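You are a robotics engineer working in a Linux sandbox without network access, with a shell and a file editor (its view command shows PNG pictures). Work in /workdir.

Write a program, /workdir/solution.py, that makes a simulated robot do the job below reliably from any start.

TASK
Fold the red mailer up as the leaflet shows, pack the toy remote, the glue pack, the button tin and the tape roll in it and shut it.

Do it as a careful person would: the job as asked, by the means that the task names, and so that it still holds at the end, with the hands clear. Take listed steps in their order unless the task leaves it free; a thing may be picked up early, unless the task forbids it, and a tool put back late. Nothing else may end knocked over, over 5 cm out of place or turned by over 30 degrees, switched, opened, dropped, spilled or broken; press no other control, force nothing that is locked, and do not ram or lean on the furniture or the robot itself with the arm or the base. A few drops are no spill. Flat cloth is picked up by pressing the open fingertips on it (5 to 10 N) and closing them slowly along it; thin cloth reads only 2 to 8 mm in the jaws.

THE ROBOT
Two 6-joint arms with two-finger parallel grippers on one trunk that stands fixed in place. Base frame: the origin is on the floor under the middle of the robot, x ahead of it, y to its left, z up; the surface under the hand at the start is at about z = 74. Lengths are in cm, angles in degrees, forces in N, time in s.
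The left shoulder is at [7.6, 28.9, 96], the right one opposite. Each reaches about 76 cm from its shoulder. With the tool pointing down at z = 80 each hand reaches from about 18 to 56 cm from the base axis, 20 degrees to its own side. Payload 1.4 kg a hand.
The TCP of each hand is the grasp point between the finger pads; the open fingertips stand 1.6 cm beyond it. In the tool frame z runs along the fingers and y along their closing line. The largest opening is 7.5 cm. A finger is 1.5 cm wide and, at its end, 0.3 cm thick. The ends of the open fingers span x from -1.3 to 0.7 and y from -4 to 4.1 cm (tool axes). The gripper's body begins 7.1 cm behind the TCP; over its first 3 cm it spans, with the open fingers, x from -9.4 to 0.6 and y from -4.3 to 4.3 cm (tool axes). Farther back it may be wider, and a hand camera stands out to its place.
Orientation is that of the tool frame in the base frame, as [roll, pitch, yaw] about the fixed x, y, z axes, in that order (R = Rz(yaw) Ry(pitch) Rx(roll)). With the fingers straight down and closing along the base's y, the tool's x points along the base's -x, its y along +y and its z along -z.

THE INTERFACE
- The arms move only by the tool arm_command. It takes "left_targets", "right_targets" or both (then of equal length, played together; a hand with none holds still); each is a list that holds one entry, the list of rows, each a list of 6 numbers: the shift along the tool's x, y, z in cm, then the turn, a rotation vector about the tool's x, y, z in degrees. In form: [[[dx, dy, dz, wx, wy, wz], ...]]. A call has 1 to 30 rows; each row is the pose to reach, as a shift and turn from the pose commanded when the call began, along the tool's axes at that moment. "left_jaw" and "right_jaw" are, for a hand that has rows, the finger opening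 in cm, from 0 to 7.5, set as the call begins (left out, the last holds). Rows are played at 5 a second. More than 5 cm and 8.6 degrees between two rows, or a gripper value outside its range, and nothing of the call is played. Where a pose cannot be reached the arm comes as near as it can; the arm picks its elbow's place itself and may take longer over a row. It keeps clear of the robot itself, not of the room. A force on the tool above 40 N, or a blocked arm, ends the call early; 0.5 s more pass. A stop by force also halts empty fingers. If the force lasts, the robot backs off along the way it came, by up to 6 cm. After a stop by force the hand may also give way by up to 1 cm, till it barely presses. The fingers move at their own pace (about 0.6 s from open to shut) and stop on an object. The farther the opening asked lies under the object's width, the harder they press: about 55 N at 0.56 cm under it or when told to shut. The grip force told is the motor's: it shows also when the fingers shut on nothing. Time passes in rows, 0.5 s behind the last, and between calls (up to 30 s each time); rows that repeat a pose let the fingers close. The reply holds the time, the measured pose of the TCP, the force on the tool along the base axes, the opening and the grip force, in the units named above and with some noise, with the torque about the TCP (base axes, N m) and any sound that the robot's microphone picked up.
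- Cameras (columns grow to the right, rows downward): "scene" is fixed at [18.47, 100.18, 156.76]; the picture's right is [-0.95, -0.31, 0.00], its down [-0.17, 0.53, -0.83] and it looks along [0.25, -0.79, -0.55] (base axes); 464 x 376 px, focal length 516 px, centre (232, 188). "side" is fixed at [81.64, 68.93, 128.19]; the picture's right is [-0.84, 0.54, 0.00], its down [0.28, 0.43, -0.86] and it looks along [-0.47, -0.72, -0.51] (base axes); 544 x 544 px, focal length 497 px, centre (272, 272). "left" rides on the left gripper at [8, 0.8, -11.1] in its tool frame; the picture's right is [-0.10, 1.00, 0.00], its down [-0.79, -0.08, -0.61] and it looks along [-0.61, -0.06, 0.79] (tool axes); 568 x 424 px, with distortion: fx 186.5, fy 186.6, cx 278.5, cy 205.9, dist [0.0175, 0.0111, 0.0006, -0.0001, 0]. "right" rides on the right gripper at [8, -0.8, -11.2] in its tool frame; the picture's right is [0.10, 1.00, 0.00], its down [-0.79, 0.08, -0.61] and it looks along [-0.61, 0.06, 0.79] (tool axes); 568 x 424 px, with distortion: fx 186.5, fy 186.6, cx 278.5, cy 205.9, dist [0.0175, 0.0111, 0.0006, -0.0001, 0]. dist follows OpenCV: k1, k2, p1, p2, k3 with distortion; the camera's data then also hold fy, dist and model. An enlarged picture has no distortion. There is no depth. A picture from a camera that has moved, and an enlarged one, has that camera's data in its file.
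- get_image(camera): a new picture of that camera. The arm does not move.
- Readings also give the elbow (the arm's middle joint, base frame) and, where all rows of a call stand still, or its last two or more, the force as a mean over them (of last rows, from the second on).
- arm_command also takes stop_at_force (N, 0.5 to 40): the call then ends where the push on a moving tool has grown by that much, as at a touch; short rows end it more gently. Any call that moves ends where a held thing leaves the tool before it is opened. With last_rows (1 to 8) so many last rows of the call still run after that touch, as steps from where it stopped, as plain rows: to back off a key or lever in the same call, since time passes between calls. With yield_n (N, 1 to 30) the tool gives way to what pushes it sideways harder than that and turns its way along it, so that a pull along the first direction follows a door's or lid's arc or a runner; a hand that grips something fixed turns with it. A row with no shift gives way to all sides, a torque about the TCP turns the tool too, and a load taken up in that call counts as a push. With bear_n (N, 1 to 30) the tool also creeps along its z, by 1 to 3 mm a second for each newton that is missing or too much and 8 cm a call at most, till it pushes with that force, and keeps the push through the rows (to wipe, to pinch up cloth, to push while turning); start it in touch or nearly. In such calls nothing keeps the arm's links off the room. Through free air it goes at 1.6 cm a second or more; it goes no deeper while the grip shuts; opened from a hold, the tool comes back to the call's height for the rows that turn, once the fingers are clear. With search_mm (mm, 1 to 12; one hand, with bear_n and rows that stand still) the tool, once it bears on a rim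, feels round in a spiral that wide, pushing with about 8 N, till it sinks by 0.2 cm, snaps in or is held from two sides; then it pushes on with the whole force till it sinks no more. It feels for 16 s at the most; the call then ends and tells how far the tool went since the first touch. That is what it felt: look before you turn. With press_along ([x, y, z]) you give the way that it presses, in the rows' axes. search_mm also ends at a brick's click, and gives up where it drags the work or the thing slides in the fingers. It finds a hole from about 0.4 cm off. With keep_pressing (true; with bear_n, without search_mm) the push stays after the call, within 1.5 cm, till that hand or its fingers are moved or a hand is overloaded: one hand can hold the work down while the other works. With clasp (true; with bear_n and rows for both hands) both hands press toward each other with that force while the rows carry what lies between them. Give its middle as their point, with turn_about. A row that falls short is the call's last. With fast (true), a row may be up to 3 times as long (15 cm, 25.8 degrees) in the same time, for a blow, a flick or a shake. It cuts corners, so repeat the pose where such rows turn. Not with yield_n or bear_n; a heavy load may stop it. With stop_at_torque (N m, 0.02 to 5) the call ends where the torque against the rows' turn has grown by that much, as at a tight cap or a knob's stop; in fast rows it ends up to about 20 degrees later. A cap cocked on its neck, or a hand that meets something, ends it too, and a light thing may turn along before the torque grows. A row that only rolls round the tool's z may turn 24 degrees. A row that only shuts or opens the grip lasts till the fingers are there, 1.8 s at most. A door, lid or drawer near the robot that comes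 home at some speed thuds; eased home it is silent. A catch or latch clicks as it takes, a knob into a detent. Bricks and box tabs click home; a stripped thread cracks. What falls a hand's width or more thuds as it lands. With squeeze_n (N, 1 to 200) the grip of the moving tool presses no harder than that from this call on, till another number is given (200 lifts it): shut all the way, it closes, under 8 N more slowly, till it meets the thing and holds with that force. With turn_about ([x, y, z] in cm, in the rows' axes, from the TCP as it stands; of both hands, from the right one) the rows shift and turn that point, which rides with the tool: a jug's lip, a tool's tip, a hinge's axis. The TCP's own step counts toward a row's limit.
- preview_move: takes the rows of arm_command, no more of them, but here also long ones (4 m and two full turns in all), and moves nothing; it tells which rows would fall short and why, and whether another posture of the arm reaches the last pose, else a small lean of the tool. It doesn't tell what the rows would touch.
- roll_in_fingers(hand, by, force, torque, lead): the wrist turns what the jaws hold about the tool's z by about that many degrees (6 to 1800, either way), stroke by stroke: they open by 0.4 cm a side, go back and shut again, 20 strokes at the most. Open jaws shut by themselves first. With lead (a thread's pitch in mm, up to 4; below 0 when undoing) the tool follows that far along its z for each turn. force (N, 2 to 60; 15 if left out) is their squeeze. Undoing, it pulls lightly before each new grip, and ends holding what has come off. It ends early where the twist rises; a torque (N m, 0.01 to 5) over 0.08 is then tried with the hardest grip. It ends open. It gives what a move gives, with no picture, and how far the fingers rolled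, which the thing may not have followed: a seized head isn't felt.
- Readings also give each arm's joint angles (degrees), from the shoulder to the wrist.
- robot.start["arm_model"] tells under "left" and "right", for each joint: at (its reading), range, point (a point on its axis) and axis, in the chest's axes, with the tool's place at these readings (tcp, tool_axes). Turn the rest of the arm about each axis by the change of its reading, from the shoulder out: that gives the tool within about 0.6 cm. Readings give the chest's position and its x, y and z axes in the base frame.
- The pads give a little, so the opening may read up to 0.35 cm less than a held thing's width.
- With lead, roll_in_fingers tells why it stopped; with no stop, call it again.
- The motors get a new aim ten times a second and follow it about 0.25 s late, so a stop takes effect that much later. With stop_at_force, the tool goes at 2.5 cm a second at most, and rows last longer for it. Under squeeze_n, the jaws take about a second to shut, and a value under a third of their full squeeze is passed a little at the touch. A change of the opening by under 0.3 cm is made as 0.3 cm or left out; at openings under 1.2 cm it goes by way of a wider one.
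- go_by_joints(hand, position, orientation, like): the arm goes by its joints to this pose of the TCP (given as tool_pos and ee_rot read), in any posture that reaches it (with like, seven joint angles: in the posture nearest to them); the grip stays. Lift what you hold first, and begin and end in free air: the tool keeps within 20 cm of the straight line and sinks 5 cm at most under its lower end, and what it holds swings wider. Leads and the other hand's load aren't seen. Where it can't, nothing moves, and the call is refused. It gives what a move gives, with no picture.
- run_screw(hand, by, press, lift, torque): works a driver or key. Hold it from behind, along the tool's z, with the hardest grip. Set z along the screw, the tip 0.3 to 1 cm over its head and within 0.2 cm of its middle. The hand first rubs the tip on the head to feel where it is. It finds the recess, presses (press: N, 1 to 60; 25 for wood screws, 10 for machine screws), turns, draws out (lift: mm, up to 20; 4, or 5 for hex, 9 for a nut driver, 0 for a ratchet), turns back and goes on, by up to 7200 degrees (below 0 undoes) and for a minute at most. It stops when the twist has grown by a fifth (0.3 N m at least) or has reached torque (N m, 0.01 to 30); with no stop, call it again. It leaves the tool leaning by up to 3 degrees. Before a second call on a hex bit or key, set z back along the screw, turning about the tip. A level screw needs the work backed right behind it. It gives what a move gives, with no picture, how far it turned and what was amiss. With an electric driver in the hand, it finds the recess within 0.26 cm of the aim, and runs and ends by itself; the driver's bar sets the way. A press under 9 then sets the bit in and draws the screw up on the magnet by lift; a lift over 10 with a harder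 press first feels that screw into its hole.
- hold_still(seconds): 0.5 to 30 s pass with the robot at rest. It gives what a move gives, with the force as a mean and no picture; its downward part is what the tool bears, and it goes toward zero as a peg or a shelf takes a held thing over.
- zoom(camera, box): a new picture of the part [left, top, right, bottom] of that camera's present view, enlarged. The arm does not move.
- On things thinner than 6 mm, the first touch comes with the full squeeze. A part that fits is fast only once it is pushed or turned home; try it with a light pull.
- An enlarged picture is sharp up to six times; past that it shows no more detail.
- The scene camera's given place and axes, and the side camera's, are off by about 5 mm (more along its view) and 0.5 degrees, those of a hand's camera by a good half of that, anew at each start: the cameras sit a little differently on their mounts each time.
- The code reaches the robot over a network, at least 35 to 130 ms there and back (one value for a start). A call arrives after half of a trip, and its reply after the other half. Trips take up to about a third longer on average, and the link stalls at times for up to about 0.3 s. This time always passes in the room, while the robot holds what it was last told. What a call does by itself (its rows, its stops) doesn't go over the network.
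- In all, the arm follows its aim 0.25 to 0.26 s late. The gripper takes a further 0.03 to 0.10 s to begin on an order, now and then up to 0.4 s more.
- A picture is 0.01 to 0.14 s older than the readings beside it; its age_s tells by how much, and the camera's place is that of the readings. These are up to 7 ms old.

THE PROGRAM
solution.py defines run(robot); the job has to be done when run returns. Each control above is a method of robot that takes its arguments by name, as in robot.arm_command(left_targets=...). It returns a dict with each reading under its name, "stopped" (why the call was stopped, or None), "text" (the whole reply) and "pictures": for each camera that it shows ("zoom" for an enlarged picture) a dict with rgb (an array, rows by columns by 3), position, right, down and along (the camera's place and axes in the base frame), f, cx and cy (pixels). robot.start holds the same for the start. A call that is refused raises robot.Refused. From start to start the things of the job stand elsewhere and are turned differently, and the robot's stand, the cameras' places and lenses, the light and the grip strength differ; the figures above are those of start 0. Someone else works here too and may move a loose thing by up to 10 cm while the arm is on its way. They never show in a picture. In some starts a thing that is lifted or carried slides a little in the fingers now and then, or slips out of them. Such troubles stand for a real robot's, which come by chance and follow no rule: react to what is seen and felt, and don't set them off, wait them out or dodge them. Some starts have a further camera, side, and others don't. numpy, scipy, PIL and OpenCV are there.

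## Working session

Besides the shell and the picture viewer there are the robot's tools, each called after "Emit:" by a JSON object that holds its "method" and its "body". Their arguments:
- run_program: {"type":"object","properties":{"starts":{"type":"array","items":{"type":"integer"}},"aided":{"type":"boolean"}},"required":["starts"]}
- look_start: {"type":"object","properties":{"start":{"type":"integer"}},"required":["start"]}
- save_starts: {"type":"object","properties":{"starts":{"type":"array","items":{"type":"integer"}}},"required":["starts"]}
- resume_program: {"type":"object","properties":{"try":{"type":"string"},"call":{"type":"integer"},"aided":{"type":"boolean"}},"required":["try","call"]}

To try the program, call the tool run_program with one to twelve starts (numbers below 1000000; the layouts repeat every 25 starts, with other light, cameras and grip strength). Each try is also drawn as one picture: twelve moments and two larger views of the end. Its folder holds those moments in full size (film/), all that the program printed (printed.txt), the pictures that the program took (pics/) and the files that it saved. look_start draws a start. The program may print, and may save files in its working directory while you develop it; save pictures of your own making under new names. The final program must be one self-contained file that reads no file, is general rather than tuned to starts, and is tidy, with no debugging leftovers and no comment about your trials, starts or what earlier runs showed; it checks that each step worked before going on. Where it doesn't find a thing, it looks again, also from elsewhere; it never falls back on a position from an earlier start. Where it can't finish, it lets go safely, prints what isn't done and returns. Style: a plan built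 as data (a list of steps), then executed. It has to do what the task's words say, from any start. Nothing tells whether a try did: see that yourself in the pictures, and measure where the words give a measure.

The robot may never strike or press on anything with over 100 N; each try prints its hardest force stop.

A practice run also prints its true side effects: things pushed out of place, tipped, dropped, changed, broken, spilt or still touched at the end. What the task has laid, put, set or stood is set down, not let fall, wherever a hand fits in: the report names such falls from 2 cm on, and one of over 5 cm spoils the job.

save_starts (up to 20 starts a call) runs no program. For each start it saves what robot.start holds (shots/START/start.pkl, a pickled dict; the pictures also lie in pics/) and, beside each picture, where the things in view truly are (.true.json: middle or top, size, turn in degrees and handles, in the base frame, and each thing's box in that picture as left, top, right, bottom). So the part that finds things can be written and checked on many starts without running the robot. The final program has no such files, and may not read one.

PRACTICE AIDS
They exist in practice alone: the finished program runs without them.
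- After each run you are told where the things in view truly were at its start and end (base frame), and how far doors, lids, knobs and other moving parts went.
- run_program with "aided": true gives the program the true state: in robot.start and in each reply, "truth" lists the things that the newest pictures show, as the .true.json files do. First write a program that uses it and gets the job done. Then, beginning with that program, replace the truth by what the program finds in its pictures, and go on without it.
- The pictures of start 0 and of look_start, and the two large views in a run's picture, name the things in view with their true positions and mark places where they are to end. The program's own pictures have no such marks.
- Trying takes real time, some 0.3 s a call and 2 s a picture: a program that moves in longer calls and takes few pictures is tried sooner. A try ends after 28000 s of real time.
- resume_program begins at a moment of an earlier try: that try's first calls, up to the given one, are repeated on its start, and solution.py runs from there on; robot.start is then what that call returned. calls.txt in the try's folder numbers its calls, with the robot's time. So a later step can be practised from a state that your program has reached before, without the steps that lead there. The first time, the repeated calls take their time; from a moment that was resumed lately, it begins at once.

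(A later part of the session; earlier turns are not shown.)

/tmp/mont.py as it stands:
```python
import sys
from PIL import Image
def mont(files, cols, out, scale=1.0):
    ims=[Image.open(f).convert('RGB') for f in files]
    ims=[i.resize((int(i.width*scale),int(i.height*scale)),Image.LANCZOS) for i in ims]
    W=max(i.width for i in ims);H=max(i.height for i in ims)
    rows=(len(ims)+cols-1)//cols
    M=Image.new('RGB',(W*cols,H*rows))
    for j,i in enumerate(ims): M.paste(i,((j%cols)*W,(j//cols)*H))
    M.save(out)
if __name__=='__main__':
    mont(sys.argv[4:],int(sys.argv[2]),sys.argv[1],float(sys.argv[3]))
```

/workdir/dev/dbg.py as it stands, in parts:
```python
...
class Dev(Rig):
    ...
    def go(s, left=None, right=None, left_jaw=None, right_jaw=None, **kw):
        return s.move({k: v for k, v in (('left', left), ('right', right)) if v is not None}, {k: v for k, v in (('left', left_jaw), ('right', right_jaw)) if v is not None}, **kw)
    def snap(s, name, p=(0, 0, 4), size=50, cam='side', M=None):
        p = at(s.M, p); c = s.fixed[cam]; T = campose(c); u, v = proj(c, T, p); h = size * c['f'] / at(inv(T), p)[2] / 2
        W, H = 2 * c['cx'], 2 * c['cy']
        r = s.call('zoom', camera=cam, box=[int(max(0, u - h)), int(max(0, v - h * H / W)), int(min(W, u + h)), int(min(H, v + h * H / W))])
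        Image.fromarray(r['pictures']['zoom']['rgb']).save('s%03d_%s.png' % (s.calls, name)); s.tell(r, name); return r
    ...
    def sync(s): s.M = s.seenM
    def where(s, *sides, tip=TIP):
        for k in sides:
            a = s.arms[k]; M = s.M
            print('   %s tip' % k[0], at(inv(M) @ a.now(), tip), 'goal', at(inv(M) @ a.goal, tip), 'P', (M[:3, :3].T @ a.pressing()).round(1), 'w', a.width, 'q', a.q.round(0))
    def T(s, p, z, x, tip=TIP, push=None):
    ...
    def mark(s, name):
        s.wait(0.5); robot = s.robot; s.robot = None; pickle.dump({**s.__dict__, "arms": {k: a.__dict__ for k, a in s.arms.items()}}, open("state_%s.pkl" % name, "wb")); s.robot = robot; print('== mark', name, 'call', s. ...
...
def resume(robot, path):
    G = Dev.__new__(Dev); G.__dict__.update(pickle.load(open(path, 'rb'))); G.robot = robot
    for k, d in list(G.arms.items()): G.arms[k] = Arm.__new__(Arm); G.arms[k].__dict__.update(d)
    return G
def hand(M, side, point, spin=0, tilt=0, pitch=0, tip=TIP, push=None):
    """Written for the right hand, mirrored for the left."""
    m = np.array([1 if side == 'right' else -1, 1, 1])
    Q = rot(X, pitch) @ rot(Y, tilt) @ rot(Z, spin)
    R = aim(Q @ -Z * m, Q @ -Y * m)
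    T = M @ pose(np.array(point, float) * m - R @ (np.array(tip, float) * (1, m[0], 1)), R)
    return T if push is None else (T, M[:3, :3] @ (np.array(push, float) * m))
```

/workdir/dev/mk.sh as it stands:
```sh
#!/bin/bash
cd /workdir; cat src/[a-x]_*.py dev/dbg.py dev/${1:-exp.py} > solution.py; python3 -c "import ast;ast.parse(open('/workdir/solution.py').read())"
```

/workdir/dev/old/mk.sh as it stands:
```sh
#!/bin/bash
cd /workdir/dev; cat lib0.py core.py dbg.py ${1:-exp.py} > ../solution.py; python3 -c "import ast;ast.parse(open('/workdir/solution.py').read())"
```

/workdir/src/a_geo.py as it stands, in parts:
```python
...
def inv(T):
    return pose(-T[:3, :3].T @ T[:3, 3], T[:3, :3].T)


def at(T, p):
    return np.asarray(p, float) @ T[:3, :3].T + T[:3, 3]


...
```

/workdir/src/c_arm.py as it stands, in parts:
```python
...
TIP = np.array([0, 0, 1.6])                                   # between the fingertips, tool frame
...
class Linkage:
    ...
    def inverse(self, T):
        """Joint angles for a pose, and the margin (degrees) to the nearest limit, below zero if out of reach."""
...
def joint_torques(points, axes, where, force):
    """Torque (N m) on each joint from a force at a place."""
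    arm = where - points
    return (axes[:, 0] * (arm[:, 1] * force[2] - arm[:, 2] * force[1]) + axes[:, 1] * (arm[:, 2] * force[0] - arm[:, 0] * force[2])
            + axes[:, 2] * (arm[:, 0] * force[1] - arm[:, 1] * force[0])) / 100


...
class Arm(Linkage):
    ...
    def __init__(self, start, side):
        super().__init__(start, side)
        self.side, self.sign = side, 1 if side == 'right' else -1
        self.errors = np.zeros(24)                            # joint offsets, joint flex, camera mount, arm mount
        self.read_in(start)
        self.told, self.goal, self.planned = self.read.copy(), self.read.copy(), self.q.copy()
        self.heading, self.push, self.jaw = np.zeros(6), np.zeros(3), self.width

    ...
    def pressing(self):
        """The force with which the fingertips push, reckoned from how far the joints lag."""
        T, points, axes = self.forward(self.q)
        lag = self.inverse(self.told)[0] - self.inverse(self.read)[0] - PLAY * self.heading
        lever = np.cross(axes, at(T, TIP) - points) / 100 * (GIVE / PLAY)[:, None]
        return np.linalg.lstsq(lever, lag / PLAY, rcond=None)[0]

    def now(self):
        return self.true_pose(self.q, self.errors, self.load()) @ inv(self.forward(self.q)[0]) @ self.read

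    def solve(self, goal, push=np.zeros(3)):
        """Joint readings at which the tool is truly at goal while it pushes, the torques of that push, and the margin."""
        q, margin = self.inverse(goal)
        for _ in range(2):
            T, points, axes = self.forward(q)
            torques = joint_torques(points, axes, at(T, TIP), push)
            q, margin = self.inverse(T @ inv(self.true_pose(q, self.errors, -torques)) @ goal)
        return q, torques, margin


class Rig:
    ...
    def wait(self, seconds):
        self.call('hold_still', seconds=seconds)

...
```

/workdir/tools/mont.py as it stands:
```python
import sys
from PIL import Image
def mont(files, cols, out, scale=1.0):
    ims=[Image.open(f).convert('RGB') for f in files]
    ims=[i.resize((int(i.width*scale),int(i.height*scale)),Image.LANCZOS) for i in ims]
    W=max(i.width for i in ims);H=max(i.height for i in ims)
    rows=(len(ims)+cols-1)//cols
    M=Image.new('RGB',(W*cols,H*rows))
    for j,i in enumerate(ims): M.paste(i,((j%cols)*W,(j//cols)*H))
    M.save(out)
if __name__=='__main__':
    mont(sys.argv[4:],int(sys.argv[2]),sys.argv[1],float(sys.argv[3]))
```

Emit:
{"method": "resume_program", "body": {"try": "019_start9", "call": 4, "aided": true}}

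```text
start 9: the program ran to its end; ended at 46 s after 44 calls; force stops 0; side effects: mailer is still touched; picture: runs/020_start9/film.png
truly, at the start (base frame, cm): red mailer middle [42.2, 4.6, 74.1], turned -92.0 degrees; toy remote middle [46.3, 36.3, 75.7], turned -5.0 degrees; red mailer inside top [42.6, 4.6, 74.3], turned -92.0 degrees; glue pack middle [49.2, -38.2, 75.8], turned -130.0 degrees; button tin middle [39.8, -32.4, 75.8], turned -122.0 degrees; tape roll middle [33.4, 37.8, 75.7], turned 83.0 degrees; red mailer right front ear middle [33.6, -8.0, 74.1], turned to -0.0 degrees (shut 90.0, open 0.0); red mailer right wall top middle [41.7, -12.4, 74.1], turned to 0.0 degrees (shut 90.0, open 0.0); red mailer right outer wall middle [41.8, -9.2, 74.1], turned to -0.0 degrees (shut 90.0, open 0.0); red mailer right inner wall middle [41.5, -15.6, 74.1], turned to 0.0 degrees (shut 90.0, open 0.0); red mailer left front ear middle [34.5, 17.7, 74.1], turned to -0.0 degrees (shut 90.0, open 0.0); red mailer front wall middle [34.0, 4.9, 74.1], turned to -0.0 degrees (shut 90.0, open 0.0); red mailer right back ear middle [50.0, -8.6, 74.1], turned to 0.0 degrees (shut 90.0, open 0.0); red mailer left outer wall middle [42.7, 18.3, 74.1], turned to -0.0 degrees (shut 90.0, open 0.0); red mailer left wall top middle [42.8, 21.6, 74.1], turned to 0.0 degrees (shut 90.0, open 0.0); red mailer left inner wall middle [42.9, 24.7, 74.1], turned to 0.0 degrees (shut 90.0, open 0.0)
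truly, at the end (base frame, cm): red mailer middle [43.5, 4.4, 74.1], turned -86.0 degrees; toy remote middle [46.3, 36.3, 75.7], turned -5.0 degrees; red mailer inside top [43.9, 4.5, 74.3], turned -86.0 degrees; glue pack middle [49.2, -38.2, 75.8], turned -130.0 degrees; button tin middle [39.8, -32.4, 75.8], turned -122.0 degrees; tape roll middle [33.4, 37.8, 75.7], turned 83.0 degrees; red mailer left outer wall middle [42.6, 18.2, 74.2], turned to 0.0 degrees (shut 90.0, open 0.0); red mailer left wall top middle [42.4, 21.4, 74.2], turned to -0.0 degrees (shut 90.0, open 0.0); red mailer left back ear middle [50.8, 17.8, 74.2], turned to 0.0 degrees (shut 90.0, open 0.0); red mailer front wall middle [35.2, 3.9, 74.2], turned to 0.6 degrees (shut 90.0, open 0.0); red mailer right front ear middle [36.2, -8.9, 74.2], turned to 0.0 degrees (shut 90.0, open 0.0); red mailer left front ear middle [34.5, 16.7, 74.2], turned to 0.0 degrees (shut 90.0, open 0.0); red mailer left inner wall middle [42.2, 24.6, 74.2], turned to -0.0 degrees (shut 90.0, open 0.0); red mailer back wall middle [51.8, 5.0, 74.2], turned to 0.0 degrees (shut 90.0, open 0.0); red mailer left lid wing middle [59.2, 17.3, 74.2], turned to 0.0 degrees (shut 90.0, open 0.0); red mailer right outer wall middle [44.4, -9.3, 74.2], turned to 0.0 degrees (shut 90.0, open 0.0)
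truly, parts that move: red mailer right front ear turns from 90 (shut) to 0 (open) degrees: -0 at the start, -0 to -0 on the way, 0 at the end; red mailer right wall top turns from 90 (shut) to 0 (open) degrees: 0 at the start, 0 to 0 on the way, -0 at the end; red mailer right outer wall turns from 90 (shut) to 0 (open) degrees: -0 at the start, -0 to -0 on the way, 0 at the end; red mailer right inner wall turns from 90 (shut) to 0 (open) degrees: 0 at the start, 0 to 0 on the way, 0 at the end; red mailer left front ear turns from 90 (shut) to 0 (open) degrees: -0 at the start, -0 to -0 on the way, 0 at the end; red mailer front wall turns from 90 (shut) to 0 (open) degrees: -0 at the start, -0 to 6.4 on the way, 0.6 at the end; red mailer right back ear turns from 90 (shut) to 0 (open) degrees: 0 at the start, 0 to 0 on the way, 0 at the end; red mailer left outer wall turns from 90 (shut) to 0 (open) degrees: -0 at the start, -0 to -0 on the way, 0 at the end
.2 ] P [-0.6  3.9  2.3] w 4.03 q [ 53.  41. 103.  30.  99. -34.]
  [20 w4] front=0 (42.5, 4.5, 74.1, -91.0, 0)
   r tip [  7.38 -10.77   0.  ] goal [  7.   -11.14   0.4 ] P [-0.6  3.7  2.8] w 4.03 q [ 53.  41. 103.  30.  99. -34.]
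  [22 w8] front=2 (42.5, 4.5, 74.1, -91.0, 0)
   r tip [  7.35 -10.76   0.15] goal [  7.   -11.09   0.8 ] P [-0.4  3.4  2.9] w 4.03 q [ 53.  40. 103.  30.  99. -34.]
  [24 w13] front=1 (42.5, 4.5, 74.1, -91.0, 0)
   r tip [ 7.19 -9.97  0.81] goal [  7.   -11.     1.29] P [-0.3  2.3  1.7] w 4.0 q [ 53.  40. 102.  30. 100. -34.]
  [26 free] front=1 (42.5, 4.5, 74.1, -91.0, 0)
   r tip [  7.31 -14.02   2.98] goal [  7. -14.   3.] P [-0.2 -0.4  0.6] w 4.0 q [ 57.  34. 106.  34.  99. -30.]
--- N 9 pitch 12
   r tip [  7.15 -12.62  -0.15] goal [  7.  -12.3   0. ] P [ 0.1  0.3 -5.8] w 4.0 q [ 55.  40. 105.  29.  98. -34.]
  [30 slide] front=1 (42.5, 4.5, 74.1, -91.0, 0)
   r tip [  7.26 -12.59  -0.15] goal [  7.   -11.15   0.  ] P [ 0.2  5.4 -8. ] w 4.03 q [ 54.  41. 103.  31.  96. -35.]
  [32 push] front=1 (42.7, 4.5, 74.1, -90.0, 0)
   r tip [  7.31 -11.02  -0.15] goal [  7.   -11.15   0.  ] P [-0.5  8.6 -4.3] w 4.07 q [ 53.  41. 103.  29.  98. -36.]
  [34 d4] front=1 (42.7, 4.5, 74.1, -90.0, 0)
   r tip [  7.31 -11.01  -0.11] goal [  7.   -11.15   0.  ] P [-0.6  8.6 -2.3] w 4.07 q [ 53.  41. 103.  29.  98. -36.]
  [36 d2] front=2 (43.3, 4.5, 74.1, -87.0, 0)
   r tip [  7.84 -10.1    0.06] goal [  7.   -11.15   0.  ] P [-1.5  6.9  0.4] w 4.03 q [ 52.  41. 103.  28. 100. -36.]
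  [38 d0] front=3 (43.4, 4.5, 74.1, -87.0, 0)
   r tip [ 7.98 -9.88  0.12] goal [  7.   -11.15   0.  ] P [-1.8  6.6  1.9] w 4.03 q [ 52.  41. 103.  28. 101. -36.]
  [40 w2] front=3 (43.4, 4.5, 74.1, -86.0, 0)
   r tip [ 8.03 -9.78  0.14] goal [  7.   -11.15   0.2 ] P [-1.8  6.2  2. ] w 4.03 q [ 52.  41. 103.  28. 101. -36.]
  [42 w4] front=4 (43.5, 4.4, 74.1, -86.0, 0)
   r tip [ 8.06 -9.72  0.16] goal [  7.   -11.14   0.4 ] P [-1.7  5.8  2.1] w 4.03 q [ 52.  41. 103.  28. 101. -37.]
  [44 w8] front=4 (43.5, 4.4, 74.1, -86.0, 0)
   r tip [ 8.07 -9.66  0.16] goal [  7.   -11.09   0.8 ] P [-1.5  5.2  2.8] w 4.03 q [ 52.  41. 103.  29. 101. -37.]
  [46 w13] front=6 (43.5, 4.4, 74.1, -86.0, 0)
   r tip [ 8.08 -9.59  0.44] goal [  7.   -11.     1.29] P [-1.3  4.7  2.5] w 4.03 q [ 52.  40. 103.  29. 101. -37.]
  [48 free] front=1 (43.5, 4.4, 74.1, -86.0, 0)
   r tip [  7.21 -13.85   2.92] goal [  7. -14.   3.] P [-0.2 -0.8  1.2] w 4.0 q [ 56.  34. 107.  33.  99. -32.]
```

```bash
cd /workdir; cat runs/020*/printed.txt | head -30; python3 tools/mont.py /tmp/a.png 2 1 runs/019_start9/s008_push.png runs/019_start9/s010_w4.png
```

```text
--- N 5 pitch 12
   r tip [  7.5  -12.91  -0.14] goal [  7.  -12.3   0. ] P [-0.1  0.6 -6.2] w 4.0 q [ 56.  40. 105.  30.  98. -32.]
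  [8 slide]  (42.2, 4.6, 74.1, -92.0, 0)
   r tip [  7.57 -12.85  -0.15] goal [  7.   -11.15   0.  ] P [-0.1  5.6 -7. ] w 4.03 q [ 54.  41. 103.  32.  96. -33.]
  [10 push]  (42.2, 4.6, 74.1, -92.0, 0)
   r tip [  7.62 -12.92  -0.11] goal [  7.   -11.15   0.  ] P [-0.2  7.7 -7.6] w 4.03 q [ 54.  41. 103.  32.  96. -33.]
  [12 d4]  (42.4, 4.6, 74.1, -91.0, 0)
   r tip [  7.33 -10.92  -0.09] goal [  7.   -11.15   0.  ] P [-0.6  4.3 -2. ] w 4.03 q [ 53.  41. 103.  29.  99. -34.]
  [14 d2]  (42.4, 4.6, 74.1, -91.0, 0)
   r tip [  7.32 -10.89  -0.07] goal [  7.   -11.15   0.  ] P [-0.6  4.3 -0.1] w 4.03 q [ 53.  41. 103.  29.  99. -34.]
  [16 d0]  (42.4, 4.6, 74.1, -91.0, 0)
   r tip [  7.36 -10.83  -0.03] goal [  7.   -11.15   0.  ] P [-0.7  4.2  1.9] w 4.03 q [ 53.  41. 103.  29.  99. -34.]
  [18 w2]  (42.5, 4.5, 74.1, -91.0, 0)
   r tip [  7.37 -10.79  -0.01] goal [  7.   -11.15   0.2 ] P [-0.6  3.9  2.3] w 4.03 q [ 53.  41. 103.  30.  99. -34.]
  [20 w4] front=0 (42.5, 4.5, 74.1, -91.0, 0)
   r tip [  7.38 -10.77   0.  ] goal [  7.   -11.14   0.4 ] P [-0.6  3.7  2.8] w 4.03 q [ 53.  41. 103.  30.  99. -34.]
  [22 w8] front=2 (42.5, 4.5, 74.1, -91.0, 0)
   r tip [  7.35 -10.76   0.15] goal [  7.   -11.09   0.8 ] P [-0.4  3.4  2.9] w 4.03 q [ 53.  40. 103.  30.  99. -34.]
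  [24 w13] front=1 (42.5, 4.5, 74.1, -91.0, 0)
   r tip [ 7.19 -9.97  0.81] goal [  7.   -11.     1.29] P [-0.3  2.3  1.7] w 4.0 q [ 53.  40. 102.  30. 100. -34.]
  [26 free] front=1 (42.5, 4.5, 74.1, -91.0, 0)
   r tip [  7.31 -14.02   2.98] goal [  7. -14.   3.] P [-0.2 -0.4  0.6] w 4.0 q [ 57.  34. 106.  34.  99. -30.]
--- N 9 pitch 12
   r tip [  7.15 -12.62  -0.15] goal [  7.  -12.3   0. ] P [ 0.1  0.3 -5.8] w 4.0 q [ 55.  40. 105.  29.  98. -34.]
  [30 slide] front=1 (42.5, 4.5, 74.1, -91.0, 0)
   r tip [  7.26 -12.59  -0.15] goal [  7.   -11.15   0.  ] P [ 0.2  5.4 -8. ] w 4.03 q [ 54.  41. 103.  31.  96. -35.]
  [32 push] front=1 (42.7, 4.5, 74.1, -90.0, 0)
   r tip [  7.31 -11.02  -0.15] goal [  7.   -11.15   0.  ] P [-0.5  8.6 -4.3] w 4.07 q [ 53.  41. 103.  29.  98. -36.]
  [34 d4] front=1 (42.7, 4.5, 74.1, -90.0, 0)
   r tip [  7.31 -11.01  -0.11] goal [  7.   -11.15   0.  ] P [-0.6  8.6 -2.3] w 4.07 q [ 53.  41. 103.  29.  98. -36.]
```

```bash
cd /workdir; python3 - <<'EOF'
s=open('src/c_arm.py').read()
s=s.replace("self.heading, self.push, self.jaw = np.zeros(6), np.zeros(3), self.width","self.heading, self.push, self.jaw, self.contact = np.zeros(6), np.zeros(3), self.width, TIP")
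s=s.replace("lever = np.cross(axes, at(T, TIP) - points)","lever = np.cross(axes, at(T, self.contact) - points)")
s=s.replace("torques = joint_torques(points, axes, at(T, TIP), push)","torques = joint_torques(points, axes, at(T, self.contact), push)")
open('src/c_arm.py','w').write(s)
s=open('dev/dbg.py').read()
s=s.replace("G.arms[k].__dict__.update(d)","G.arms[k].__dict__.update({'contact': TIP, **d})")
s=s.replace("'w', a.width, 'q', a.q.round(0))","'w', a.width, 'lag', (a.inverse(a.told)[0] - a.q).round(1), 'F', (M[:3, :3].T @ a.force).round(1))")
open('dev/dbg.py','w').write(s)
EOF
cat > dev/exp.py <<'EOF'
def run(robot):
    G = resume(robot, '/workdir/runs/019_start9/state_hold.pkl'); H = lambda *a, **k: hand(G.M, *a, **k)
    a = G.arms['right']
    def see(n): G.snap(n, (6, -7, 2), size=20); G.where('right', tip=(0, a.width / 2, 1.6)); print('      pitch %.1f' % np.degrees(np.arcsin((inv(G.M) @ a.now())[1, 2])))
    G.go(left=[H('left', (8.5, 1.5, 0.3), 0, 15), H('left', (8.5, 1.5, 3), 0, 15)])
    tip = a.contact = np.array((0, -3.75, 1.6))
    F = lambda z, p, f=0, v=-4.3: H('right', (5, v, z), 90, 0, p, tip, (0, 0, -f))
    G.go(right=[F(3, 3)], right_jaw=7.5); G.go(right=[F(0.3, 3), F(0.3, 3, 16)], step=0.5); see('down')
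    G.go(right=[F(0.3, 3, 16)], right_jaw=0, squeeze_n=8, hold=6); see('squeeze')
    tip = a.contact = np.array((0, -a.width / 2, 1.6)); v = -4.3 - (7.5 - a.width) / 2
    for pp in ((0, -3), (-6, -9), (-12, -15), (-18, -21), (-24, -27), (-30, -33)):
        G.go(right=[F(0.3, p, 16, v) for p in pp], step=0.5); see('p%d' % pp[-1])
    G.go(right=[F(0.3, -10, 16, v)], right_jaw=7.5); G.go(right=[F(0.3, -10, 0, v), F(6, -10, 0, v)]); see('free')
EOF
bash dev/mk.sh; python3 dev/dry.py 9 | grep -E "IK|ARMS|Error|Trace"
```

```text
  ARMS call 6 gap 3.7 row 3
  ARMS call 7 gap 3.2 row 3
  ARMS call 11 gap 3.0 row 2
  ARMS call 13 gap 1.8 row 2
  ARMS call 15 gap 1.2 row 2
  ARMS call 17 gap 0.9 row 0
  ARMS call 19 gap 1.0 row 0
  IK right margin -2 [ 42.  80.  33.  90.  69. -49.]
  IK right margin -9 [ 41.  85.  24.  97.  67. -51.]
  ARMS call 21 gap 1.4 row 0
  ARMS call 23 gap 0.5 row 0
  ARMS call 24 gap 1.7 row 0
```

Emit:
{"method": "resume_program", "body": {"try": "019_start9", "call": 4, "aided": true}}

```text
start 9: the program ran to its end; ended at 35 s after 21 calls; force stops 1, the hardest at 49 N; side effects: none; picture: runs/021_start9/film.png
truly, at the start (base frame, cm): red mailer middle [42.2, 4.6, 74.1], turned -92.0 degrees; toy remote middle [46.3, 36.3, 75.7], turned -5.0 degrees; red mailer inside top [42.6, 4.6, 74.3], turned -92.0 degrees; glue pack middle [49.2, -38.2, 75.8], turned -130.0 degrees; button tin middle [39.8, -32.4, 75.8], turned -122.0 degrees; tape roll middle [33.4, 37.8, 75.7], turned 83.0 degrees; red mailer right front ear middle [33.6, -8.0, 74.1], turned to -0.0 degrees (shut 90.0, open 0.0); red mailer right wall top middle [41.7, -12.4, 74.1], turned to 0.0 degrees (shut 90.0, open 0.0); red mailer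 right outer wall middle [41.8, -9.2, 74.1], turned to -0.0 degrees (shut 90.0, open 0.0); red mailer right inner wall middle [41.5, -15.6, 74.1], turned to 0.0 degrees (shut 90.0, open 0.0); red mailer left front ear middle [34.5, 17.7, 74.1], turned to -0.0 degrees (shut 90.0, open 0.0); red mailer front wall middle [34.0, 4.9, 74.1], turned to -0.0 degrees (shut 90.0, open 0.0); red mailer right back ear middle [50.0, -8.6, 74.1], turned to 0.0 degrees (shut 90.0, open 0.0); red mailer left outer wall middle [42.7, 18.3, 74.1], turned to -0.0 degrees (shut 90.0, open 0.0); red mailer left wall top middle [42.8, 21.6, 74.1], turned to 0.0 degrees (shut 90.0, open 0.0); red mailer left inner wall middle [42.9, 24.7, 74.1], turned to 0.0 degrees (shut 90.0, open 0.0)
truly, at the end (base frame, cm): red mailer middle [42.4, 4.8, 74.1], turned -92.0 degrees; toy remote middle [46.3, 36.3, 75.7], turned -5.0 degrees; red mailer inside top [42.8, 4.7, 74.3], turned -92.0 degrees; glue pack middle [49.2, -38.2, 75.8], turned -130.0 degrees; button tin middle [39.8, -32.4, 75.8], turned -122.0 degrees; tape roll middle [33.4, 37.8, 75.7], turned 83.0 degrees; red mailer left outer wall middle [42.9, 18.5, 74.2], turned to 0.1 degrees (shut 90.0, open 0.0); red mailer front wall middle [34.2, 5.1, 74.3], turned to 3.5 degrees (shut 90.0, open 0.0); red mailer left back ear middle [51.1, 17.3, 74.2], turned to 0.0 degrees (shut 90.0, open 0.0); red mailer right front ear middle [33.8, -7.8, 74.3], turned to 0.0 degrees (shut 90.0, open 0.0); red mailer left wall top middle [43.1, 21.7, 74.2], turned to -0.0 degrees (shut 90.0, open 0.0); red mailer left front ear middle [34.8, 17.9, 74.3], turned to 0.0 degrees (shut 90.0, open 0.0); red mailer back wall middle [50.7, 4.5, 74.2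], turned to 0.0 degrees (shut 90.0, open 0.0); red mailer left inner wall middle [43.2, 24.9, 74.2], turned to -0.0 degrees (shut 90.0, open 0.0); red mailer right outer wall middle [41.9, -9.0, 74.2], turned to 0.0 degrees (shut 90.0, open 0.0); red mailer right wall top middle [41.8, -12.2, 74.2], turned to -0.0 degrees (shut 90.0, open 0.0)
truly, parts that move: red mailer right front ear turns from 90 (shut) to 0 (open) degrees: -0 at the start, -0 to -0 on the way, 0 at the end; red mailer right wall top turns from 90 (shut) to 0 (open) degrees: 0 at the start, 0 to 0 on the way, -0 at the end; red mailer right outer wall turns from 90 (shut) to 0 (open) degrees: -0 at the start, -0 to -0 on the way, 0 at the end; red mailer right inner wall turns from 90 (shut) to 0 (open) degrees: 0 at the start, 0 to 0 on the way, 0 at the end; red mailer left front ear turns from 90 (shut) to 0 (open) degrees: -0 at the start, -0 to -0 on the way, 0 at the end; red mailer front wall turns from 90 (shut) to 0 (open) degrees: -0 at the start, -0 to 18.2 on the way, 3.5 at the end; red mailer right back ear turns from 90 (shut) to 0 (open) degrees: 0 at the start, 0 to 0 on the way, 0 at the end; red mailer left outer wall turns from 90 (shut) to 0 (open) degrees: -0 at the start, -0 to 0.1 on the way, 0.1 at the end
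.0, 0)
   r tip [  5.17 -11.3    0.5 ] goal [  5.   -11.37   0.65] P [  0.2  -0.2 -18. ] w 6.66 lag [-0.7  5.9  1.2 -1.5 -5.6 -1.2] F [ 2.8 -4.7 17.8]
      pitch -1.8
  [14 p-9] front=12 (42.0, 4.6, 74.1, -92.0, 0)
   r tip [  5.16 -11.21   1.21] goal [  5.   -11.28   1.34] P [  0.2  -0.4 -17.6] w 6.62 lag [-0.8  6.   1.  -3.  -4.5 -1.7] F [ 2.8 -5.9 18.2]
      pitch -7.7
  [16 p-15] front=18 (42.0, 4.6, 74.1, -92.0, 0)
   r tip [  5.13 -11.11   1.87] goal [  5.   -11.12   2.01] P [  0.1  -0.5 -16.1] w 6.59 lag [-1.   6.6  0.2 -3.9 -3.8 -2.4] F [ 3.6 -6.3 18.4]
      pitch -13.2
  !! call 17 right hand out of reach, approached as far as the arm can: row 1 (row 1: the arm would meet the other arm; short by 0.6 cm and 2.0 degrees)
  [18 p-21] front=18 (42.0, 4.6, 74.1, -92.0, 0)
   r tip [  5.13 -11.15   1.5 ] goal [  5.17 -11.22   1.89] P [-0.3  0.4  1. ] w 6.59 lag [ 0.  -0.1  0.1 -0.1 -0.   0. ] F [ 2.7 -6.4 18. ]
      pitch -13.5
  !! call 19 stops so far: 1, the hardest at 49 N
  !! call 19 stopped in row 6 (right hand): the force on the tool passed its limit at 49 N (the readings are from after the stop); the commanded pose is now the measured one
  [20 p-27] front=4 (42.0, 4.6, 74.1, -92.0, 0)
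   r tip [ 4.73 -9.1   2.46] goal [ 4.77 -9.19  2.96] P [ 0.   0.2 -0.4] w 4.75 lag [ 0.  -0.1  0.3 -0.1  0.  -0. ] F [-0.8  0.4  6.6]
      pitch -27.0
  IK right margin -4 [ 42.  78.  32.  92.  69. -48.]
  IK right margin -5 [ 41.  79.  30.  93.  69. -48.]
  IK right margin -6 [ 41.  80.  28.  94.  69. -49.]
  IK right margin -7 [ 41.  81.  26.  95.  68. -50.]
  IK right margin -11 [ 41.  83.  24.  99.  67. -51.]
  !! call 21 right hand out of reach, approached as far as the arm can: row 1 (row 1: the arm would meet the other arm; short by 2.4 cm and 3.0 degrees)
  !! call 21 stops so far: 1, the hardest at 49 N
  [22 p-33] front=4 (42.0, 4.6, 74.1, -92.0, 0)
   r tip [ 4.73 -9.09  2.47] goal [ 4.79 -9.27  3.08] P [ 0.   0.2 -0.4] w 4.75 lag [ 0.  -0.1  0.  -0.  -0.1 -0. ] F [0.8 0.2 5.6]
      pitch -27.0
  !! call 23 right hand out of reach, approached as far as the arm can: row 1 (row 1: the arm would meet the other arm; short by 0.5 cm and 4.0 degrees)
  !! call 23 stops so far: 1, the hardest at 49 N
  !! call 24 stops so far: 1, the hardest at 49 N
  [25 free] front=4 (42.4, 4.8, 74.1, -92.0, 0)
   r tip [  5.39 -11.25   5.09] goal [  5.   -11.67   7.23] P [ 0.1 -2.8  9.9] w 7.45 lag [ 0.  -1.4 -4.6  5.5 -0.7  2.3] F [ 0.3  0.9 -2. ]
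      pitch -8.3
```

```bash
cd /workdir; head -12 runs/021*/printed.txt; python3 - <<'EOF'
s=open('dev/exp.py').read()
s=s.replace("H('left', (8.5, 1.5, 3), 0, 15)])","H('left', (8.5, 1.5, 3), 0, 15), H('left', (24, 0, 12), 0, 15)])")
s=s.replace("(-30, -33)):","(-29,)):").replace("(5, v, z)","(8, v, z)")
s=s.replace("G.go(right=[F(0.3, -10, 16, v)], right_jaw=7.5);","G.go(right=[F(0.3, -5, 16, v)]); see('back'); G.go(right=[F(0.3, -5, 16, v)], right_jaw=7.5);")
open('dev/exp.py','w').write(s)
EOF
bash dev/mk.sh; python3 dev/dry.py 9 | grep -E "IK|ARMS|Error|Trace"
```

```text
  [8 down]  (42.2, 4.6, 74.1, -92.0, 0)
   r tip [  5.11 -11.81  -0.02] goal [  5.   -11.78  -0.09] P [ -0.2  -0.1 -15.2] w 7.49 lag [-0.1  6.   3.1 -1.5 -5.5  0.2] F [-1.8  0.8 21.9]
      pitch 2.6
  [10 squeeze]  (42.0, 4.6, 74.1, -92.0, 0)
   r tip [  5.07 -11.36  -0.03] goal [  5.   -11.37  -0.07] P [ -0.1  -0.2 -15.1] w 6.66 lag [-0.1  6.   3.  -1.3 -5.7  0.2] F [-2.5  0.2 21.5]
      pitch 2.8
  [12 p-3] front=6 (42.0, 4.6, 74.1, -92.0, 0)
   r tip [  5.17 -11.3    0.5 ] goal [  5.   -11.37   0.65] P [  0.2  -0.2 -18. ] w 6.66 lag [-0.7  5.9  1.2 -1.5 -5.6 -1.2] F [ 2.8 -4.7 17.8]
      pitch -1.8
  [14 p-9] front=12 (42.0, 4.6, 74.1, -92.0, 0)
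   r tip [  5.16 -11.21   1.21] goal [  5.   -11.28   1.34] P [  0.2  -0.4 -17.6] w 6.62 lag [-0.8  6.   1.  -3.  -4.5 -1.7] F [ 2.8 -5.9 18.2]
      pitch -7.7
```

Emit:
{"method": "resume_program", "body": {"try": "019_start9", "call": 4, "aided": true}}

```text
start 9: the program ran to its end; ended at 40 s after 23 calls; force stops 0; side effects: none; picture: runs/022_start9/film.png
truly, at the start (base frame, cm): red mailer middle [42.2, 4.6, 74.1], turned -92.0 degrees; toy remote middle [46.3, 36.3, 75.7], turned -5.0 degrees; red mailer inside top [42.6, 4.6, 74.3], turned -92.0 degrees; glue pack middle [49.2, -38.2, 75.8], turned -130.0 degrees; button tin middle [39.8, -32.4, 75.8], turned -122.0 degrees; tape roll middle [33.4, 37.8, 75.7], turned 83.0 degrees; red mailer right front ear middle [33.6, -8.0, 74.1], turned to -0.0 degrees (shut 90.0, open 0.0); red mailer right wall top middle [41.7, -12.4, 74.1], turned to 0.0 degrees (shut 90.0, open 0.0); red mailer right outer wall middle [41.8, -9.2, 74.1], turned to -0.0 degrees (shut 90.0, open 0.0); red mailer right inner wall middle [41.5, -15.6, 74.1], turned to 0.0 degrees (shut 90.0, open 0.0); red mailer left front ear middle [34.5, 17.7, 74.1], turned to -0.0 degrees (shut 90.0, open 0.0); red mailer front wall middle [34.0, 4.9, 74.1], turned to -0.0 degrees (shut 90.0, open 0.0); red mailer right back ear middle [50.0, -8.6, 74.1], turned to 0.0 degrees (shut 90.0, open 0.0); red mailer left outer wall middle [42.7, 18.3, 74.1], turned to -0.0 degrees (shut 90.0, open 0.0); red mailer left wall top middle [42.8, 21.6, 74.1], turned to 0.0 degrees (shut 90.0, open 0.0); red mailer left inner wall middle [42.9, 24.7, 74.1], turned to 0.0 degrees (shut 90.0, open 0.0)
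truly, at the end (base frame, cm): red mailer middle [41.5, 4.7, 74.2], turned -93.0 degrees; toy remote middle [46.3, 36.3, 75.7], turned -5.0 degrees; red mailer inside top [41.9, 4.7, 74.3], turned -93.0 degrees; glue pack middle [49.2, -38.2, 75.8], turned -130.0 degrees; button tin middle [39.8, -32.4, 75.8], turned -122.0 degrees; tape roll middle [33.4, 37.8, 75.7], turned 83.0 degrees; red mailer right front ear middle [32.7, -7.8, 74.2], turned to 0.0 degrees (shut 90.0, open 0.0); red mailer front wall middle [33.3, 5.1, 74.2], turned to 0.0 degrees (shut 90.0, open 0.0); red mailer right outer wall middle [40.9, -9.1, 74.2], turned to 0.0 degrees (shut 90.0, open 0.0); red mailer right wall top middle [40.7, -12.3, 74.2], turned to -0.0 degrees (shut 90.0, open 0.0); red mailer left inner wall middle [42.5, 24.8, 74.2], turned to -0.0 degrees (shut 90.0, open 0.0); goods board middle [42.3, 36.8, 74.4], turned -97.0 degrees; red mailer left wall top middle [42.4, 21.6, 74.2], turned to -0.0 degrees (shut 90.0, open 0.0); red mailer right inner wall middle [40.5, -15.5, 74.2], turned to -0.0 degrees (shut 90.0, open 0.0); red mailer left outer wall middle [42.2, 18.4, 74.2], turned to 0.0 degrees (shut 90.0, open 0.0); red mailer right back ear middle [49.1, -8.6, 74.2], turned to 0.0 degrees (shut 90.0, open 0.0)
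truly, parts that move: red mailer right front ear turns from 90 (shut) to 0 (open) degrees: -0 at the start, -0 to -0 on the way, 0 at the end; red mailer right wall top turns from 90 (shut) to 0 (open) degrees: 0 at the start, 0 to 0 on the way, -0 at the end; red mailer right outer wall turns from 90 (shut) to 0 (open) degrees: -0 at the start, -0 to -0 on the way, 0 at the end; red mailer right inner wall turns from 90 (shut) to 0 (open) degrees: 0 at the start, 0 to 0 on the way, -0 at the end; red mailer left front ear turns from 90 (shut) to 0 (open) degrees: -0 at the start, -0 to -0 on the way, 0 at the end; red mailer front wall turns from 90 (shut) to 0 (open) degrees: -0 at the start, -0 to 12.3 on the way, 0 at the end; red mailer right back ear turns from 90 (shut) to 0 (open) degrees: 0 at the start, 0 to 0 on the way, 0 at the end; red mailer left outer wall turns from 90 (shut) to 0 (open) degrees: -0 at the start, -0 to -0 on the way, 0 at the end
  [8 down]  (42.2, 4.6, 74.1, -92.0, 0)
   r tip [  8.13 -11.89  -0.05] goal [  8.   -11.78  -0.09] P [ -0.1  -0.1 -15.1] w 7.49 lag [-0.1  5.8  2.8 -1.3 -5.7  0.2] F [ 0.5 -0.1 20.6]
      pitch 2.6
  [10 squeeze]  (42.0, 4.6, 74.2, -92.0, 0)
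   r tip [  8.12 -11.38  -0.02] goal [  8.   -11.35  -0.07] P [ -0.1  -0.1 -15.2] w 6.62 lag [-0.1  5.8  2.8 -1.1 -5.8  0.3] F [-0.5  0.5 20.5]
      pitch 2.8
  [12 p-3] front=6 (42.0, 4.6, 74.1, -92.0, 0)
   r tip [  8.25 -11.33   0.51] goal [  8.   -11.35   0.65] P [  0.2  -0.1 -17.9] w 6.62 lag [-0.7  5.6  1.2 -1.6 -5.7 -1. ] F [ 1.1 -4.4 17.4]
      pitch -2.1
  [14 p-9] front=12 (42.0, 4.6, 74.1, -92.0, 0)
   r tip [  8.23 -11.29   1.19] goal [  8.   -11.26   1.33] P [  0.1  -0.3 -17.5] w 6.59 lag [-0.8  5.8  0.8 -2.8 -4.7 -1.7] F [ 2.1 -5.6 17. ]
      pitch -7.8
  [16 p-15]  (41.9, 4.6, 74.2, -92.0, 0)
   r tip [ 8.1  -9.35  1.39] goal [  8.   -10.08   1.73] P [ -0.3  -0.7 -15.9] w 4.43 lag [-0.1  5.4  1.5 -4.  -3.2 -1.3] F [ 1.8 -1.9 17.1]
      pitch -13.5
  [18 p-21]  (41.4, 4.7, 74.1, -93.0, 0)
   r tip [ 7.65 -5.95  0.32] goal [ 8.   -7.83  1.49] P [ -0.3  -1.5 -13.2] w 0.0 lag [ 0.1  4.9  1.3 -3.1 -2.6 -0.7] F [ 2.1 -0.3 13.7]
      pitch -17.3
  [20 p-27]  (41.4, 4.7, 74.2, -93.0, 0)
   r tip [ 7.66 -5.91  0.39] goal [ 8.   -7.69  1.8 ] P [ -0.4  -1.3 -12.1] w 0.0 lag [-0.   5.3  0.4 -4.  -1.9 -1.7] F [ 3.6 -2.8 14.6]
      pitch -22.9
  [22 p-29]  (41.4, 4.7, 74.2, -93.0, 0)
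   r tip [ 7.67 -5.89  0.39] goal [ 8.   -7.63  1.9 ] P [ -0.3  -1.3 -13.2] w 0.0 lag [ 0.1  4.9  1.  -5.1 -1.4 -1.8] F [ 3.6 -4.5 14.5]
      pitch -25.3
  [24 back]  (41.3, 4.7, 74.2, -93.0, 0)
   r tip [ 7.62 -6.15  0.26] goal [ 8.   -8.04  0.59] P [ -0.6  -2.  -12.3] w 0.0 lag [ 1.2  3.1  3.1 -0.1 -3.7  2.1] F [-0.9  6.7 12.8]
      pitch -2.0
  [27 free]  (41.5, 4.7, 74.2, -93.0, 0)
   r tip [  7.6  -11.62   7.41] goal [  8.   -11.69   7.23] P [ 0.6  0.2 -0. ] w 7.49 lag [-0.3 -0.9 -0.7  1.   0.2 -0.6] F [-0.4 -0.6 -1.3]
      pitch -10.0
```

```bash
cd /workdir; cat > dev/exp.py <<'EOF'
def run(robot):
    G = resume(robot, '/workdir/runs/019_start9/state_hold.pkl'); H = lambda *a, **k: hand(G.M, *a, **k)
    a = G.arms['right']
    def see(n): G.snap(n, (6, -7, 2), size=20); G.where('right', tip=(0, a.width / 2, 1.6))
    G.go(left=[H('left', (8.5, 1.5, 0.3), 0, 15), H('left', (8.5, 1.5, 3), 0, 15), H('left', (24, 0, 12), 0, 15)])
    tip = a.contact = np.array((0, -3.75, 1.6))
    F = lambda z, p, f=0, v=-4.1: H('right', (8, v, z), 90, 0, p, tip, (0, 0, -f))
    G.go(right=[F(3, 3)], right_jaw=7.5); G.go(right=[F(0.3, 3), F(0.3, 3, 24)], step=0.5); see('down')
    G.go(right=[F(0.3, 3, 24)], right_jaw=0, squeeze_n=14, hold=6); see('squeeze')
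    tip = a.contact = np.array((0, -a.width / 2, 1.6)); v = -4.1 - (7.5 - a.width) / 2
    G.go(right=[F(0.3, -24, 24, v)], hold=0); see('up')
    G.go(right=[F(0.3, -10, 24, v)], right_jaw=7.5); G.go(right=[F(0.3, -5, 0, v), F(6, 0, 0, v)]); see('free'); G.sync(); G.mark('set')
    L = lambda z, f=0: H('left', (8.5, 1.5, z), 0, 15, push=(0, 0, -f))
    jaw = 7.5; tip = a.contact = np.array((0, jaw / 2, 1.6))
    F = lambda v, z, p, f=(0, 0, 0): H('right', (5, v, z), 90, 0, p, tip, f)
    G.go(left=L(8), right=F(-13, 4, 35)); G.go(left=[L(1), L(0.3), L(0.3, 25)], step=1); G.where('left')
    G.go(right=[F(-12.3, 0, 35), F(-12.3, 0, 35, (0, 0, -1))], step=0.5); see('table')
    for v, z, p in ((-10.5, 0, 35), (-9.5, 0.5, 35), (-9, 1.5, 35), (-8, 2.5, 30), (-7, 3.2, 25), (-5.5, 3.5, 20), (-4, 3.5, 15), (-2.5, 3.3, 15)):
        G.go(right=[F(v, z, p)], step=0.7); see('v%d' % v)
    G.go(right=[F(-12, 4, 15)], step=1.5); see('free')
EOF
bash dev/mk.sh; python3 dev/dry.py 9 | grep -E "IK|ARMS|Error|Trace"
```

```text
  ARMS call 35 gap 3.8 row 3
```

Emit:
{"method": "resume_program", "body": {"try": "019_start9", "call": 4, "aided": true}}

```text
start 9: the program ran to its end; ended at 55 s after 34 calls; force stops 0; side effects: mailer is still touched; picture: runs/023_start9/film.png
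truly, at the start (base frame, cm): red mailer middle [42.2, 4.6, 74.1], turned -92.0 degrees; toy remote middle [46.3, 36.3, 75.7], turned -5.0 degrees; red mailer inside top [42.6, 4.6, 74.3], turned -92.0 degrees; glue pack middle [49.2, -38.2, 75.8], turned -130.0 degrees; button tin middle [39.8, -32.4, 75.8], turned -122.0 degrees; tape roll middle [33.4, 37.8, 75.7], turned 83.0 degrees; red mailer right front ear middle [33.6, -8.0, 74.1], turned to -0.0 degrees (shut 90.0, open 0.0); red mailer right wall top middle [41.7, -12.4, 74.1], turned to 0.0 degrees (shut 90.0, open 0.0); red mailer right outer wall middle [41.8, -9.2, 74.1], turned to -0.0 degrees (shut 90.0, open 0.0); red mailer right inner wall middle [41.5, -15.6, 74.1], turned to 0.0 degrees (shut 90.0, open 0.0); red mailer left front ear middle [34.5, 17.7, 74.1], turned to -0.0 degrees (shut 90.0, open 0.0); red mailer front wall middle [34.0, 4.9, 74.1], turned to -0.0 degrees (shut 90.0, open 0.0); red mailer right back ear middle [50.0, -8.6, 74.1], turned to 0.0 degrees (shut 90.0, open 0.0); red mailer left outer wall middle [42.7, 18.3, 74.1], turned to -0.0 degrees (shut 90.0, open 0.0); red mailer left wall top middle [42.8, 21.6, 74.1], turned to 0.0 degrees (shut 90.0, open 0.0); red mailer left inner wall middle [42.9, 24.7, 74.1], turned to 0.0 degrees (shut 90.0, open 0.0)
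truly, at the end (base frame, cm): red mailer middle [43.7, 4.2, 74.1], turned -84.0 degrees; toy remote middle [46.3, 36.3, 75.7], turned -5.0 degrees; red mailer inside top [44.1, 4.2, 74.3], turned -84.0 degrees; glue pack middle [49.2, -38.2, 75.8], turned -130.0 degrees; button tin middle [39.8, -32.4, 75.8], turned -122.0 degrees; tape roll middle [33.4, 37.8, 75.7], turned 83.0 degrees; red mailer left outer wall middle [42.3, 17.8, 74.2], turned to 0.0 degrees (shut 90.0, open 0.0); red mailer front wall middle [35.6, 3.3, 75.0], turned to 16.6 degrees (shut 90.0, open 0.0); red mailer left back ear middle [50.5, 17.8, 74.2], turned to 0.0 degrees (shut 90.0, open 0.0); red mailer left wall top middle [41.9, 21.1, 74.2], turned to -0.0 degrees (shut 90.0, open 0.0); red mailer left front ear middle [34.4, 16.1, 74.9], turned to 0.0 degrees (shut 90.0, open 0.0); red mailer right front ear middle [37.1, -9.5, 74.9], turned to 0.0 degrees (shut 90.0, open 0.0); red mailer left inner wall middle [41.6, 24.2, 74.2], turned to -0.0 degrees (shut 90.0, open 0.0); red mailer back wall middle [52.0, 5.1, 74.1], turned to -0.0 degrees (shut 90.0, open 0.0); red mailer left lid wing middle [58.9, 17.7, 74.2], turned to 0.0 degrees (shut 90.0, open 0.0); red mailer right outer wall middle [45.2, -9.5, 74.2], turned to 0.0 degrees (shut 90.0, open 0.0)
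truly, parts that move: red mailer right front ear turns from 90 (shut) to 0 (open) degrees: -0 at the start, -0 to -0 on the way, 0 at the end; red mailer right wall top turns from 90 (shut) to 0 (open) degrees: 0 at the start, 0 to 0 on the way, -0 at the end; red mailer right outer wall turns from 90 (shut) to 0 (open) degrees: -0 at the start, -0 to -0 on the way, 0 at the end; red mailer right inner wall turns from 90 (shut) to 0 (open) degrees: 0 at the start, 0 to 0 on the way, -0 at the end; red mailer left front ear turns from 90 (shut) to 0 (open) degrees: -0 at the start, -0 to -0 on the way, 0 at the end; red mailer front wall turns from 90 (shut) to 0 (open) degrees: -0 at the start, -0 to 37.2 on the way, 16.6 at the end; red mailer right back ear turns from 90 (shut) to 0 (open) degrees: 0 at the start, 0 to 0 on the way, 0 at the end; red mailer left outer wall turns from 90 (shut) to 0 (open) degrees: -0 at the start, -0 to -0 on the way, 0 at the end
  8.3  -11.36  -0.14] goal [  8.   -11.26  -0.08] P [ -0.2  -0.2 -23.1] w 6.84 lag [-0.   7.7  3.9 -1.7 -8.4  0.3] F [-0.5 -0.3 28.2]
  [12 up] front=31 (42.1, 4.6, 74.1, -92.0, 0)
   r tip [  8.15 -10.61   3.19] goal [  8.   -10.56   3.03] P [  0.1  -0.2 -25.8] w 6.59 lag [ -0.7   7.8   2.4 -12.2  -1.6  -3.5] F [ 1.1 -4.8 26.3]
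  [15 free] front=10 (42.1, 4.6, 74.2, -92.0, 0)
   r tip [  7.91 -11.42   6.25] goal [  8.  -11.6   6. ] P [-0.  -0.   0.1] w 7.49 lag [ 0.6 -1.   1.   0.5  0.9  0.9] F [-3.3  3.8  0. ]
== mark set call 16
   l tip [-8.32  0.94  0.32] goal [-8.5  1.5  0.3] P [ -0.5   0.5 -23.8] w 0.0 lag [-0.   8.2  3.8 -5.8  8.7 -1.7] F [ 0.3 -1.4 29.8]
  [20 table] front=10 (42.1, 4.6, 74.1, -92.0, 0)
   r tip [  5.52 -12.8   -0.11] goal [  5.  -12.3   0. ] P [-0.5  1.3 -2.3] w 7.49 lag [-0.6  1.5  0.7 -1.7 -0.7 -0.4] F [ 0.2 -3.5  6.1]
  [22 v-10] front=10 (42.1, 4.6, 74.1, -92.0, 0)
   r tip [  5.07 -11.29  -0.08] goal [  5.  -10.5   0. ] P [ 0.1  2.3 -2.2] w 7.49 lag [-0.9  1.5 -1.1 -1.6  0.1 -0.8] F [ 4.  -4.4  4.2]
  [24 v-9] front=11 (42.1, 4.6, 74.1, -92.0, 0)
   r tip [  5.28 -10.55   0.09] goal [ 5.  -9.5  0.5] P [ 0.1  2.  -0.2] w 7.49 lag [-0.9  0.3 -1.4 -0.5  0.8 -1.2] F [ 4.6 -4.5 -0.1]
  [26 v-9] front=14 (42.1, 4.6, 74.1, -92.0, 0)
   r tip [  5.26 -10.49   0.42] goal [ 5.  -9.   1.5] P [0.2 2.4 0.7] w 7.49 lag [-1.  -2.  -1.3 -0.7  1.6 -1.3] F [-0.6 -4.3 -3.9]
  [28 v-8] front=23 (42.3, 4.5, 74.1, -91.0, 0)
   r tip [  5.55 -10.09   1.21] goal [ 5.  -8.   2.5] P [0.3 2.6 2.4] w 7.49 lag [-1.   0.2 -1.9 -0.9  2.2 -1.7] F [ 3.7 -6.4 -1.5]
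  [30 v-7] front=30 (42.5, 4.5, 74.1, -90.0, 0)
   r tip [ 5.77 -9.65  1.81] goal [ 5.  -7.   3.2] P [0.1 3.3 3.1] w 7.49 lag [-1.1  0.4 -2.2 -1.8  2.7 -1.8] F [ 6.3 -8.1 -2.3]
  [32 v-5] front=34 (42.8, 4.4, 74.1, -88.0, 0)
   r tip [ 6.23 -9.08  2.16] goal [ 5.  -5.5  3.5] P [-0.3  4.4  2.7] w 7.49 lag [-1.4  0.5 -2.5 -3.3  3.  -1.6] F [  6.6 -10.5  -1.4]
  [34 v-4] front=36 (43.4, 4.2, 74.1, -85.0, 0)
   r tip [ 6.88 -8.22  2.37] goal [ 5.  -4.   3.5] P [-1.2  5.1  2.7] w 7.49 lag [-1.4  0.6 -3.  -4.8  2.6 -1.5] F [  7.9 -12.3  -0.7]
  [36 v-2] front=37 (43.7, 4.2, 74.1, -84.0, 0)
   r tip [ 7.16 -7.78  2.51] goal [ 5.  -2.5  3.3] P [-1.5  6.7  0.7] w 7.49 lag [-1.6  0.8 -2.8 -7.2  3.5 -1.6] F [  8.1 -13.7   2.1]
  [38 free] front=17 (43.7, 4.2, 74.1, -84.0, 0)
   r tip [  5.16 -12.12   3.79] goal [  5. -12.   4.] P [-0.  -0.2  1.9] w 7.49 lag [ 0.4 -1.3  0.3 -0.2  0.9  0.7] F [-4.9  2.5 -1.7]
```

```bash
cd /workdir; cat > dev/exp.py <<'EOF'
def run(robot):
    G = resume(robot, '/workdir/runs/023_start9/state_set.pkl'); H = lambda *a, **k: hand(G.M, *a, **k)
    a = G.arms['right']
    def see(n): G.snap(n, (6, -7, 2), size=24); G.where('right', tip=(0, a.width / 2, 1.6))
    def F(z, p, f=0, v=-4.1, w=7.5):
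        a.contact = np.array((0, -w / 2, 1.6)); return H('right', (8, v, z), 90, 0, p, a.contact, (0, 0, -f))
    for i in range(3):
        G.go(right=[F(3, 3)], right_jaw=7.5); G.go(right=[F(0.3, 3), F(0.3, 3, 22)], step=1)
        G.go(right=[F(0.3, 3, 22)], right_jaw=0, squeeze_n=14, hold=5); w = a.width; v = -4.1 - (7.5 - w) / 4
        G.go(right=[F(0.3, -26, 22, v, w)], hold=5); see('up')
        G.go(right=[F(0.3, -5, 22, v, w)]); see('back'); G.go(right=[F(0.3, -5, 22, v, w)], right_jaw=7.5); G.go(right=[F(0.3, 0, 0), F(3, 0, 0)]); see('free'); G.sync()
    G.mark('three')
    a.contact = TIP; C = lambda v, z, p=0, f=0: H('right', (8, v, z), 90, 0, p, TIP, (0, 0, -f))
    G.go(right=[F(0.3, 3, 0, -3.8), F(0.3, 3, 10, -3.8)], step=1); a.contact = TIP
    G.go(right=[C(-7, 0.3, 0, 10), C(-5.4, 0.3, 0, 10)], step=0.4, right_jaw=0, squeeze_n=40, hold=3); see('grasp'); G.sync()
    for t in (1, 30, 90):
        G.go(right=[C(-5.4, 0.3, -28, 12)]); G.wait(min(t, 30)); see('bent')
        for k in range(int(t / 30) - 1): G.wait(30)
        G.go(right=[C(-5.4, 0.3, 10, 6)]); G.go(right=[C(-5.4, 0.3, 10, 3)], right_jaw=6, hold=3); see('rest%d' % t); G.sync()
        G.go(right=[C(-5.4, 0.3, 10, 6)], right_jaw=0, hold=5)
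EOF
bash dev/mk.sh; python3 dev/dry.py 9 | grep -E "IK|ARMS|Error|Trace"
```

```text
(no output)
```

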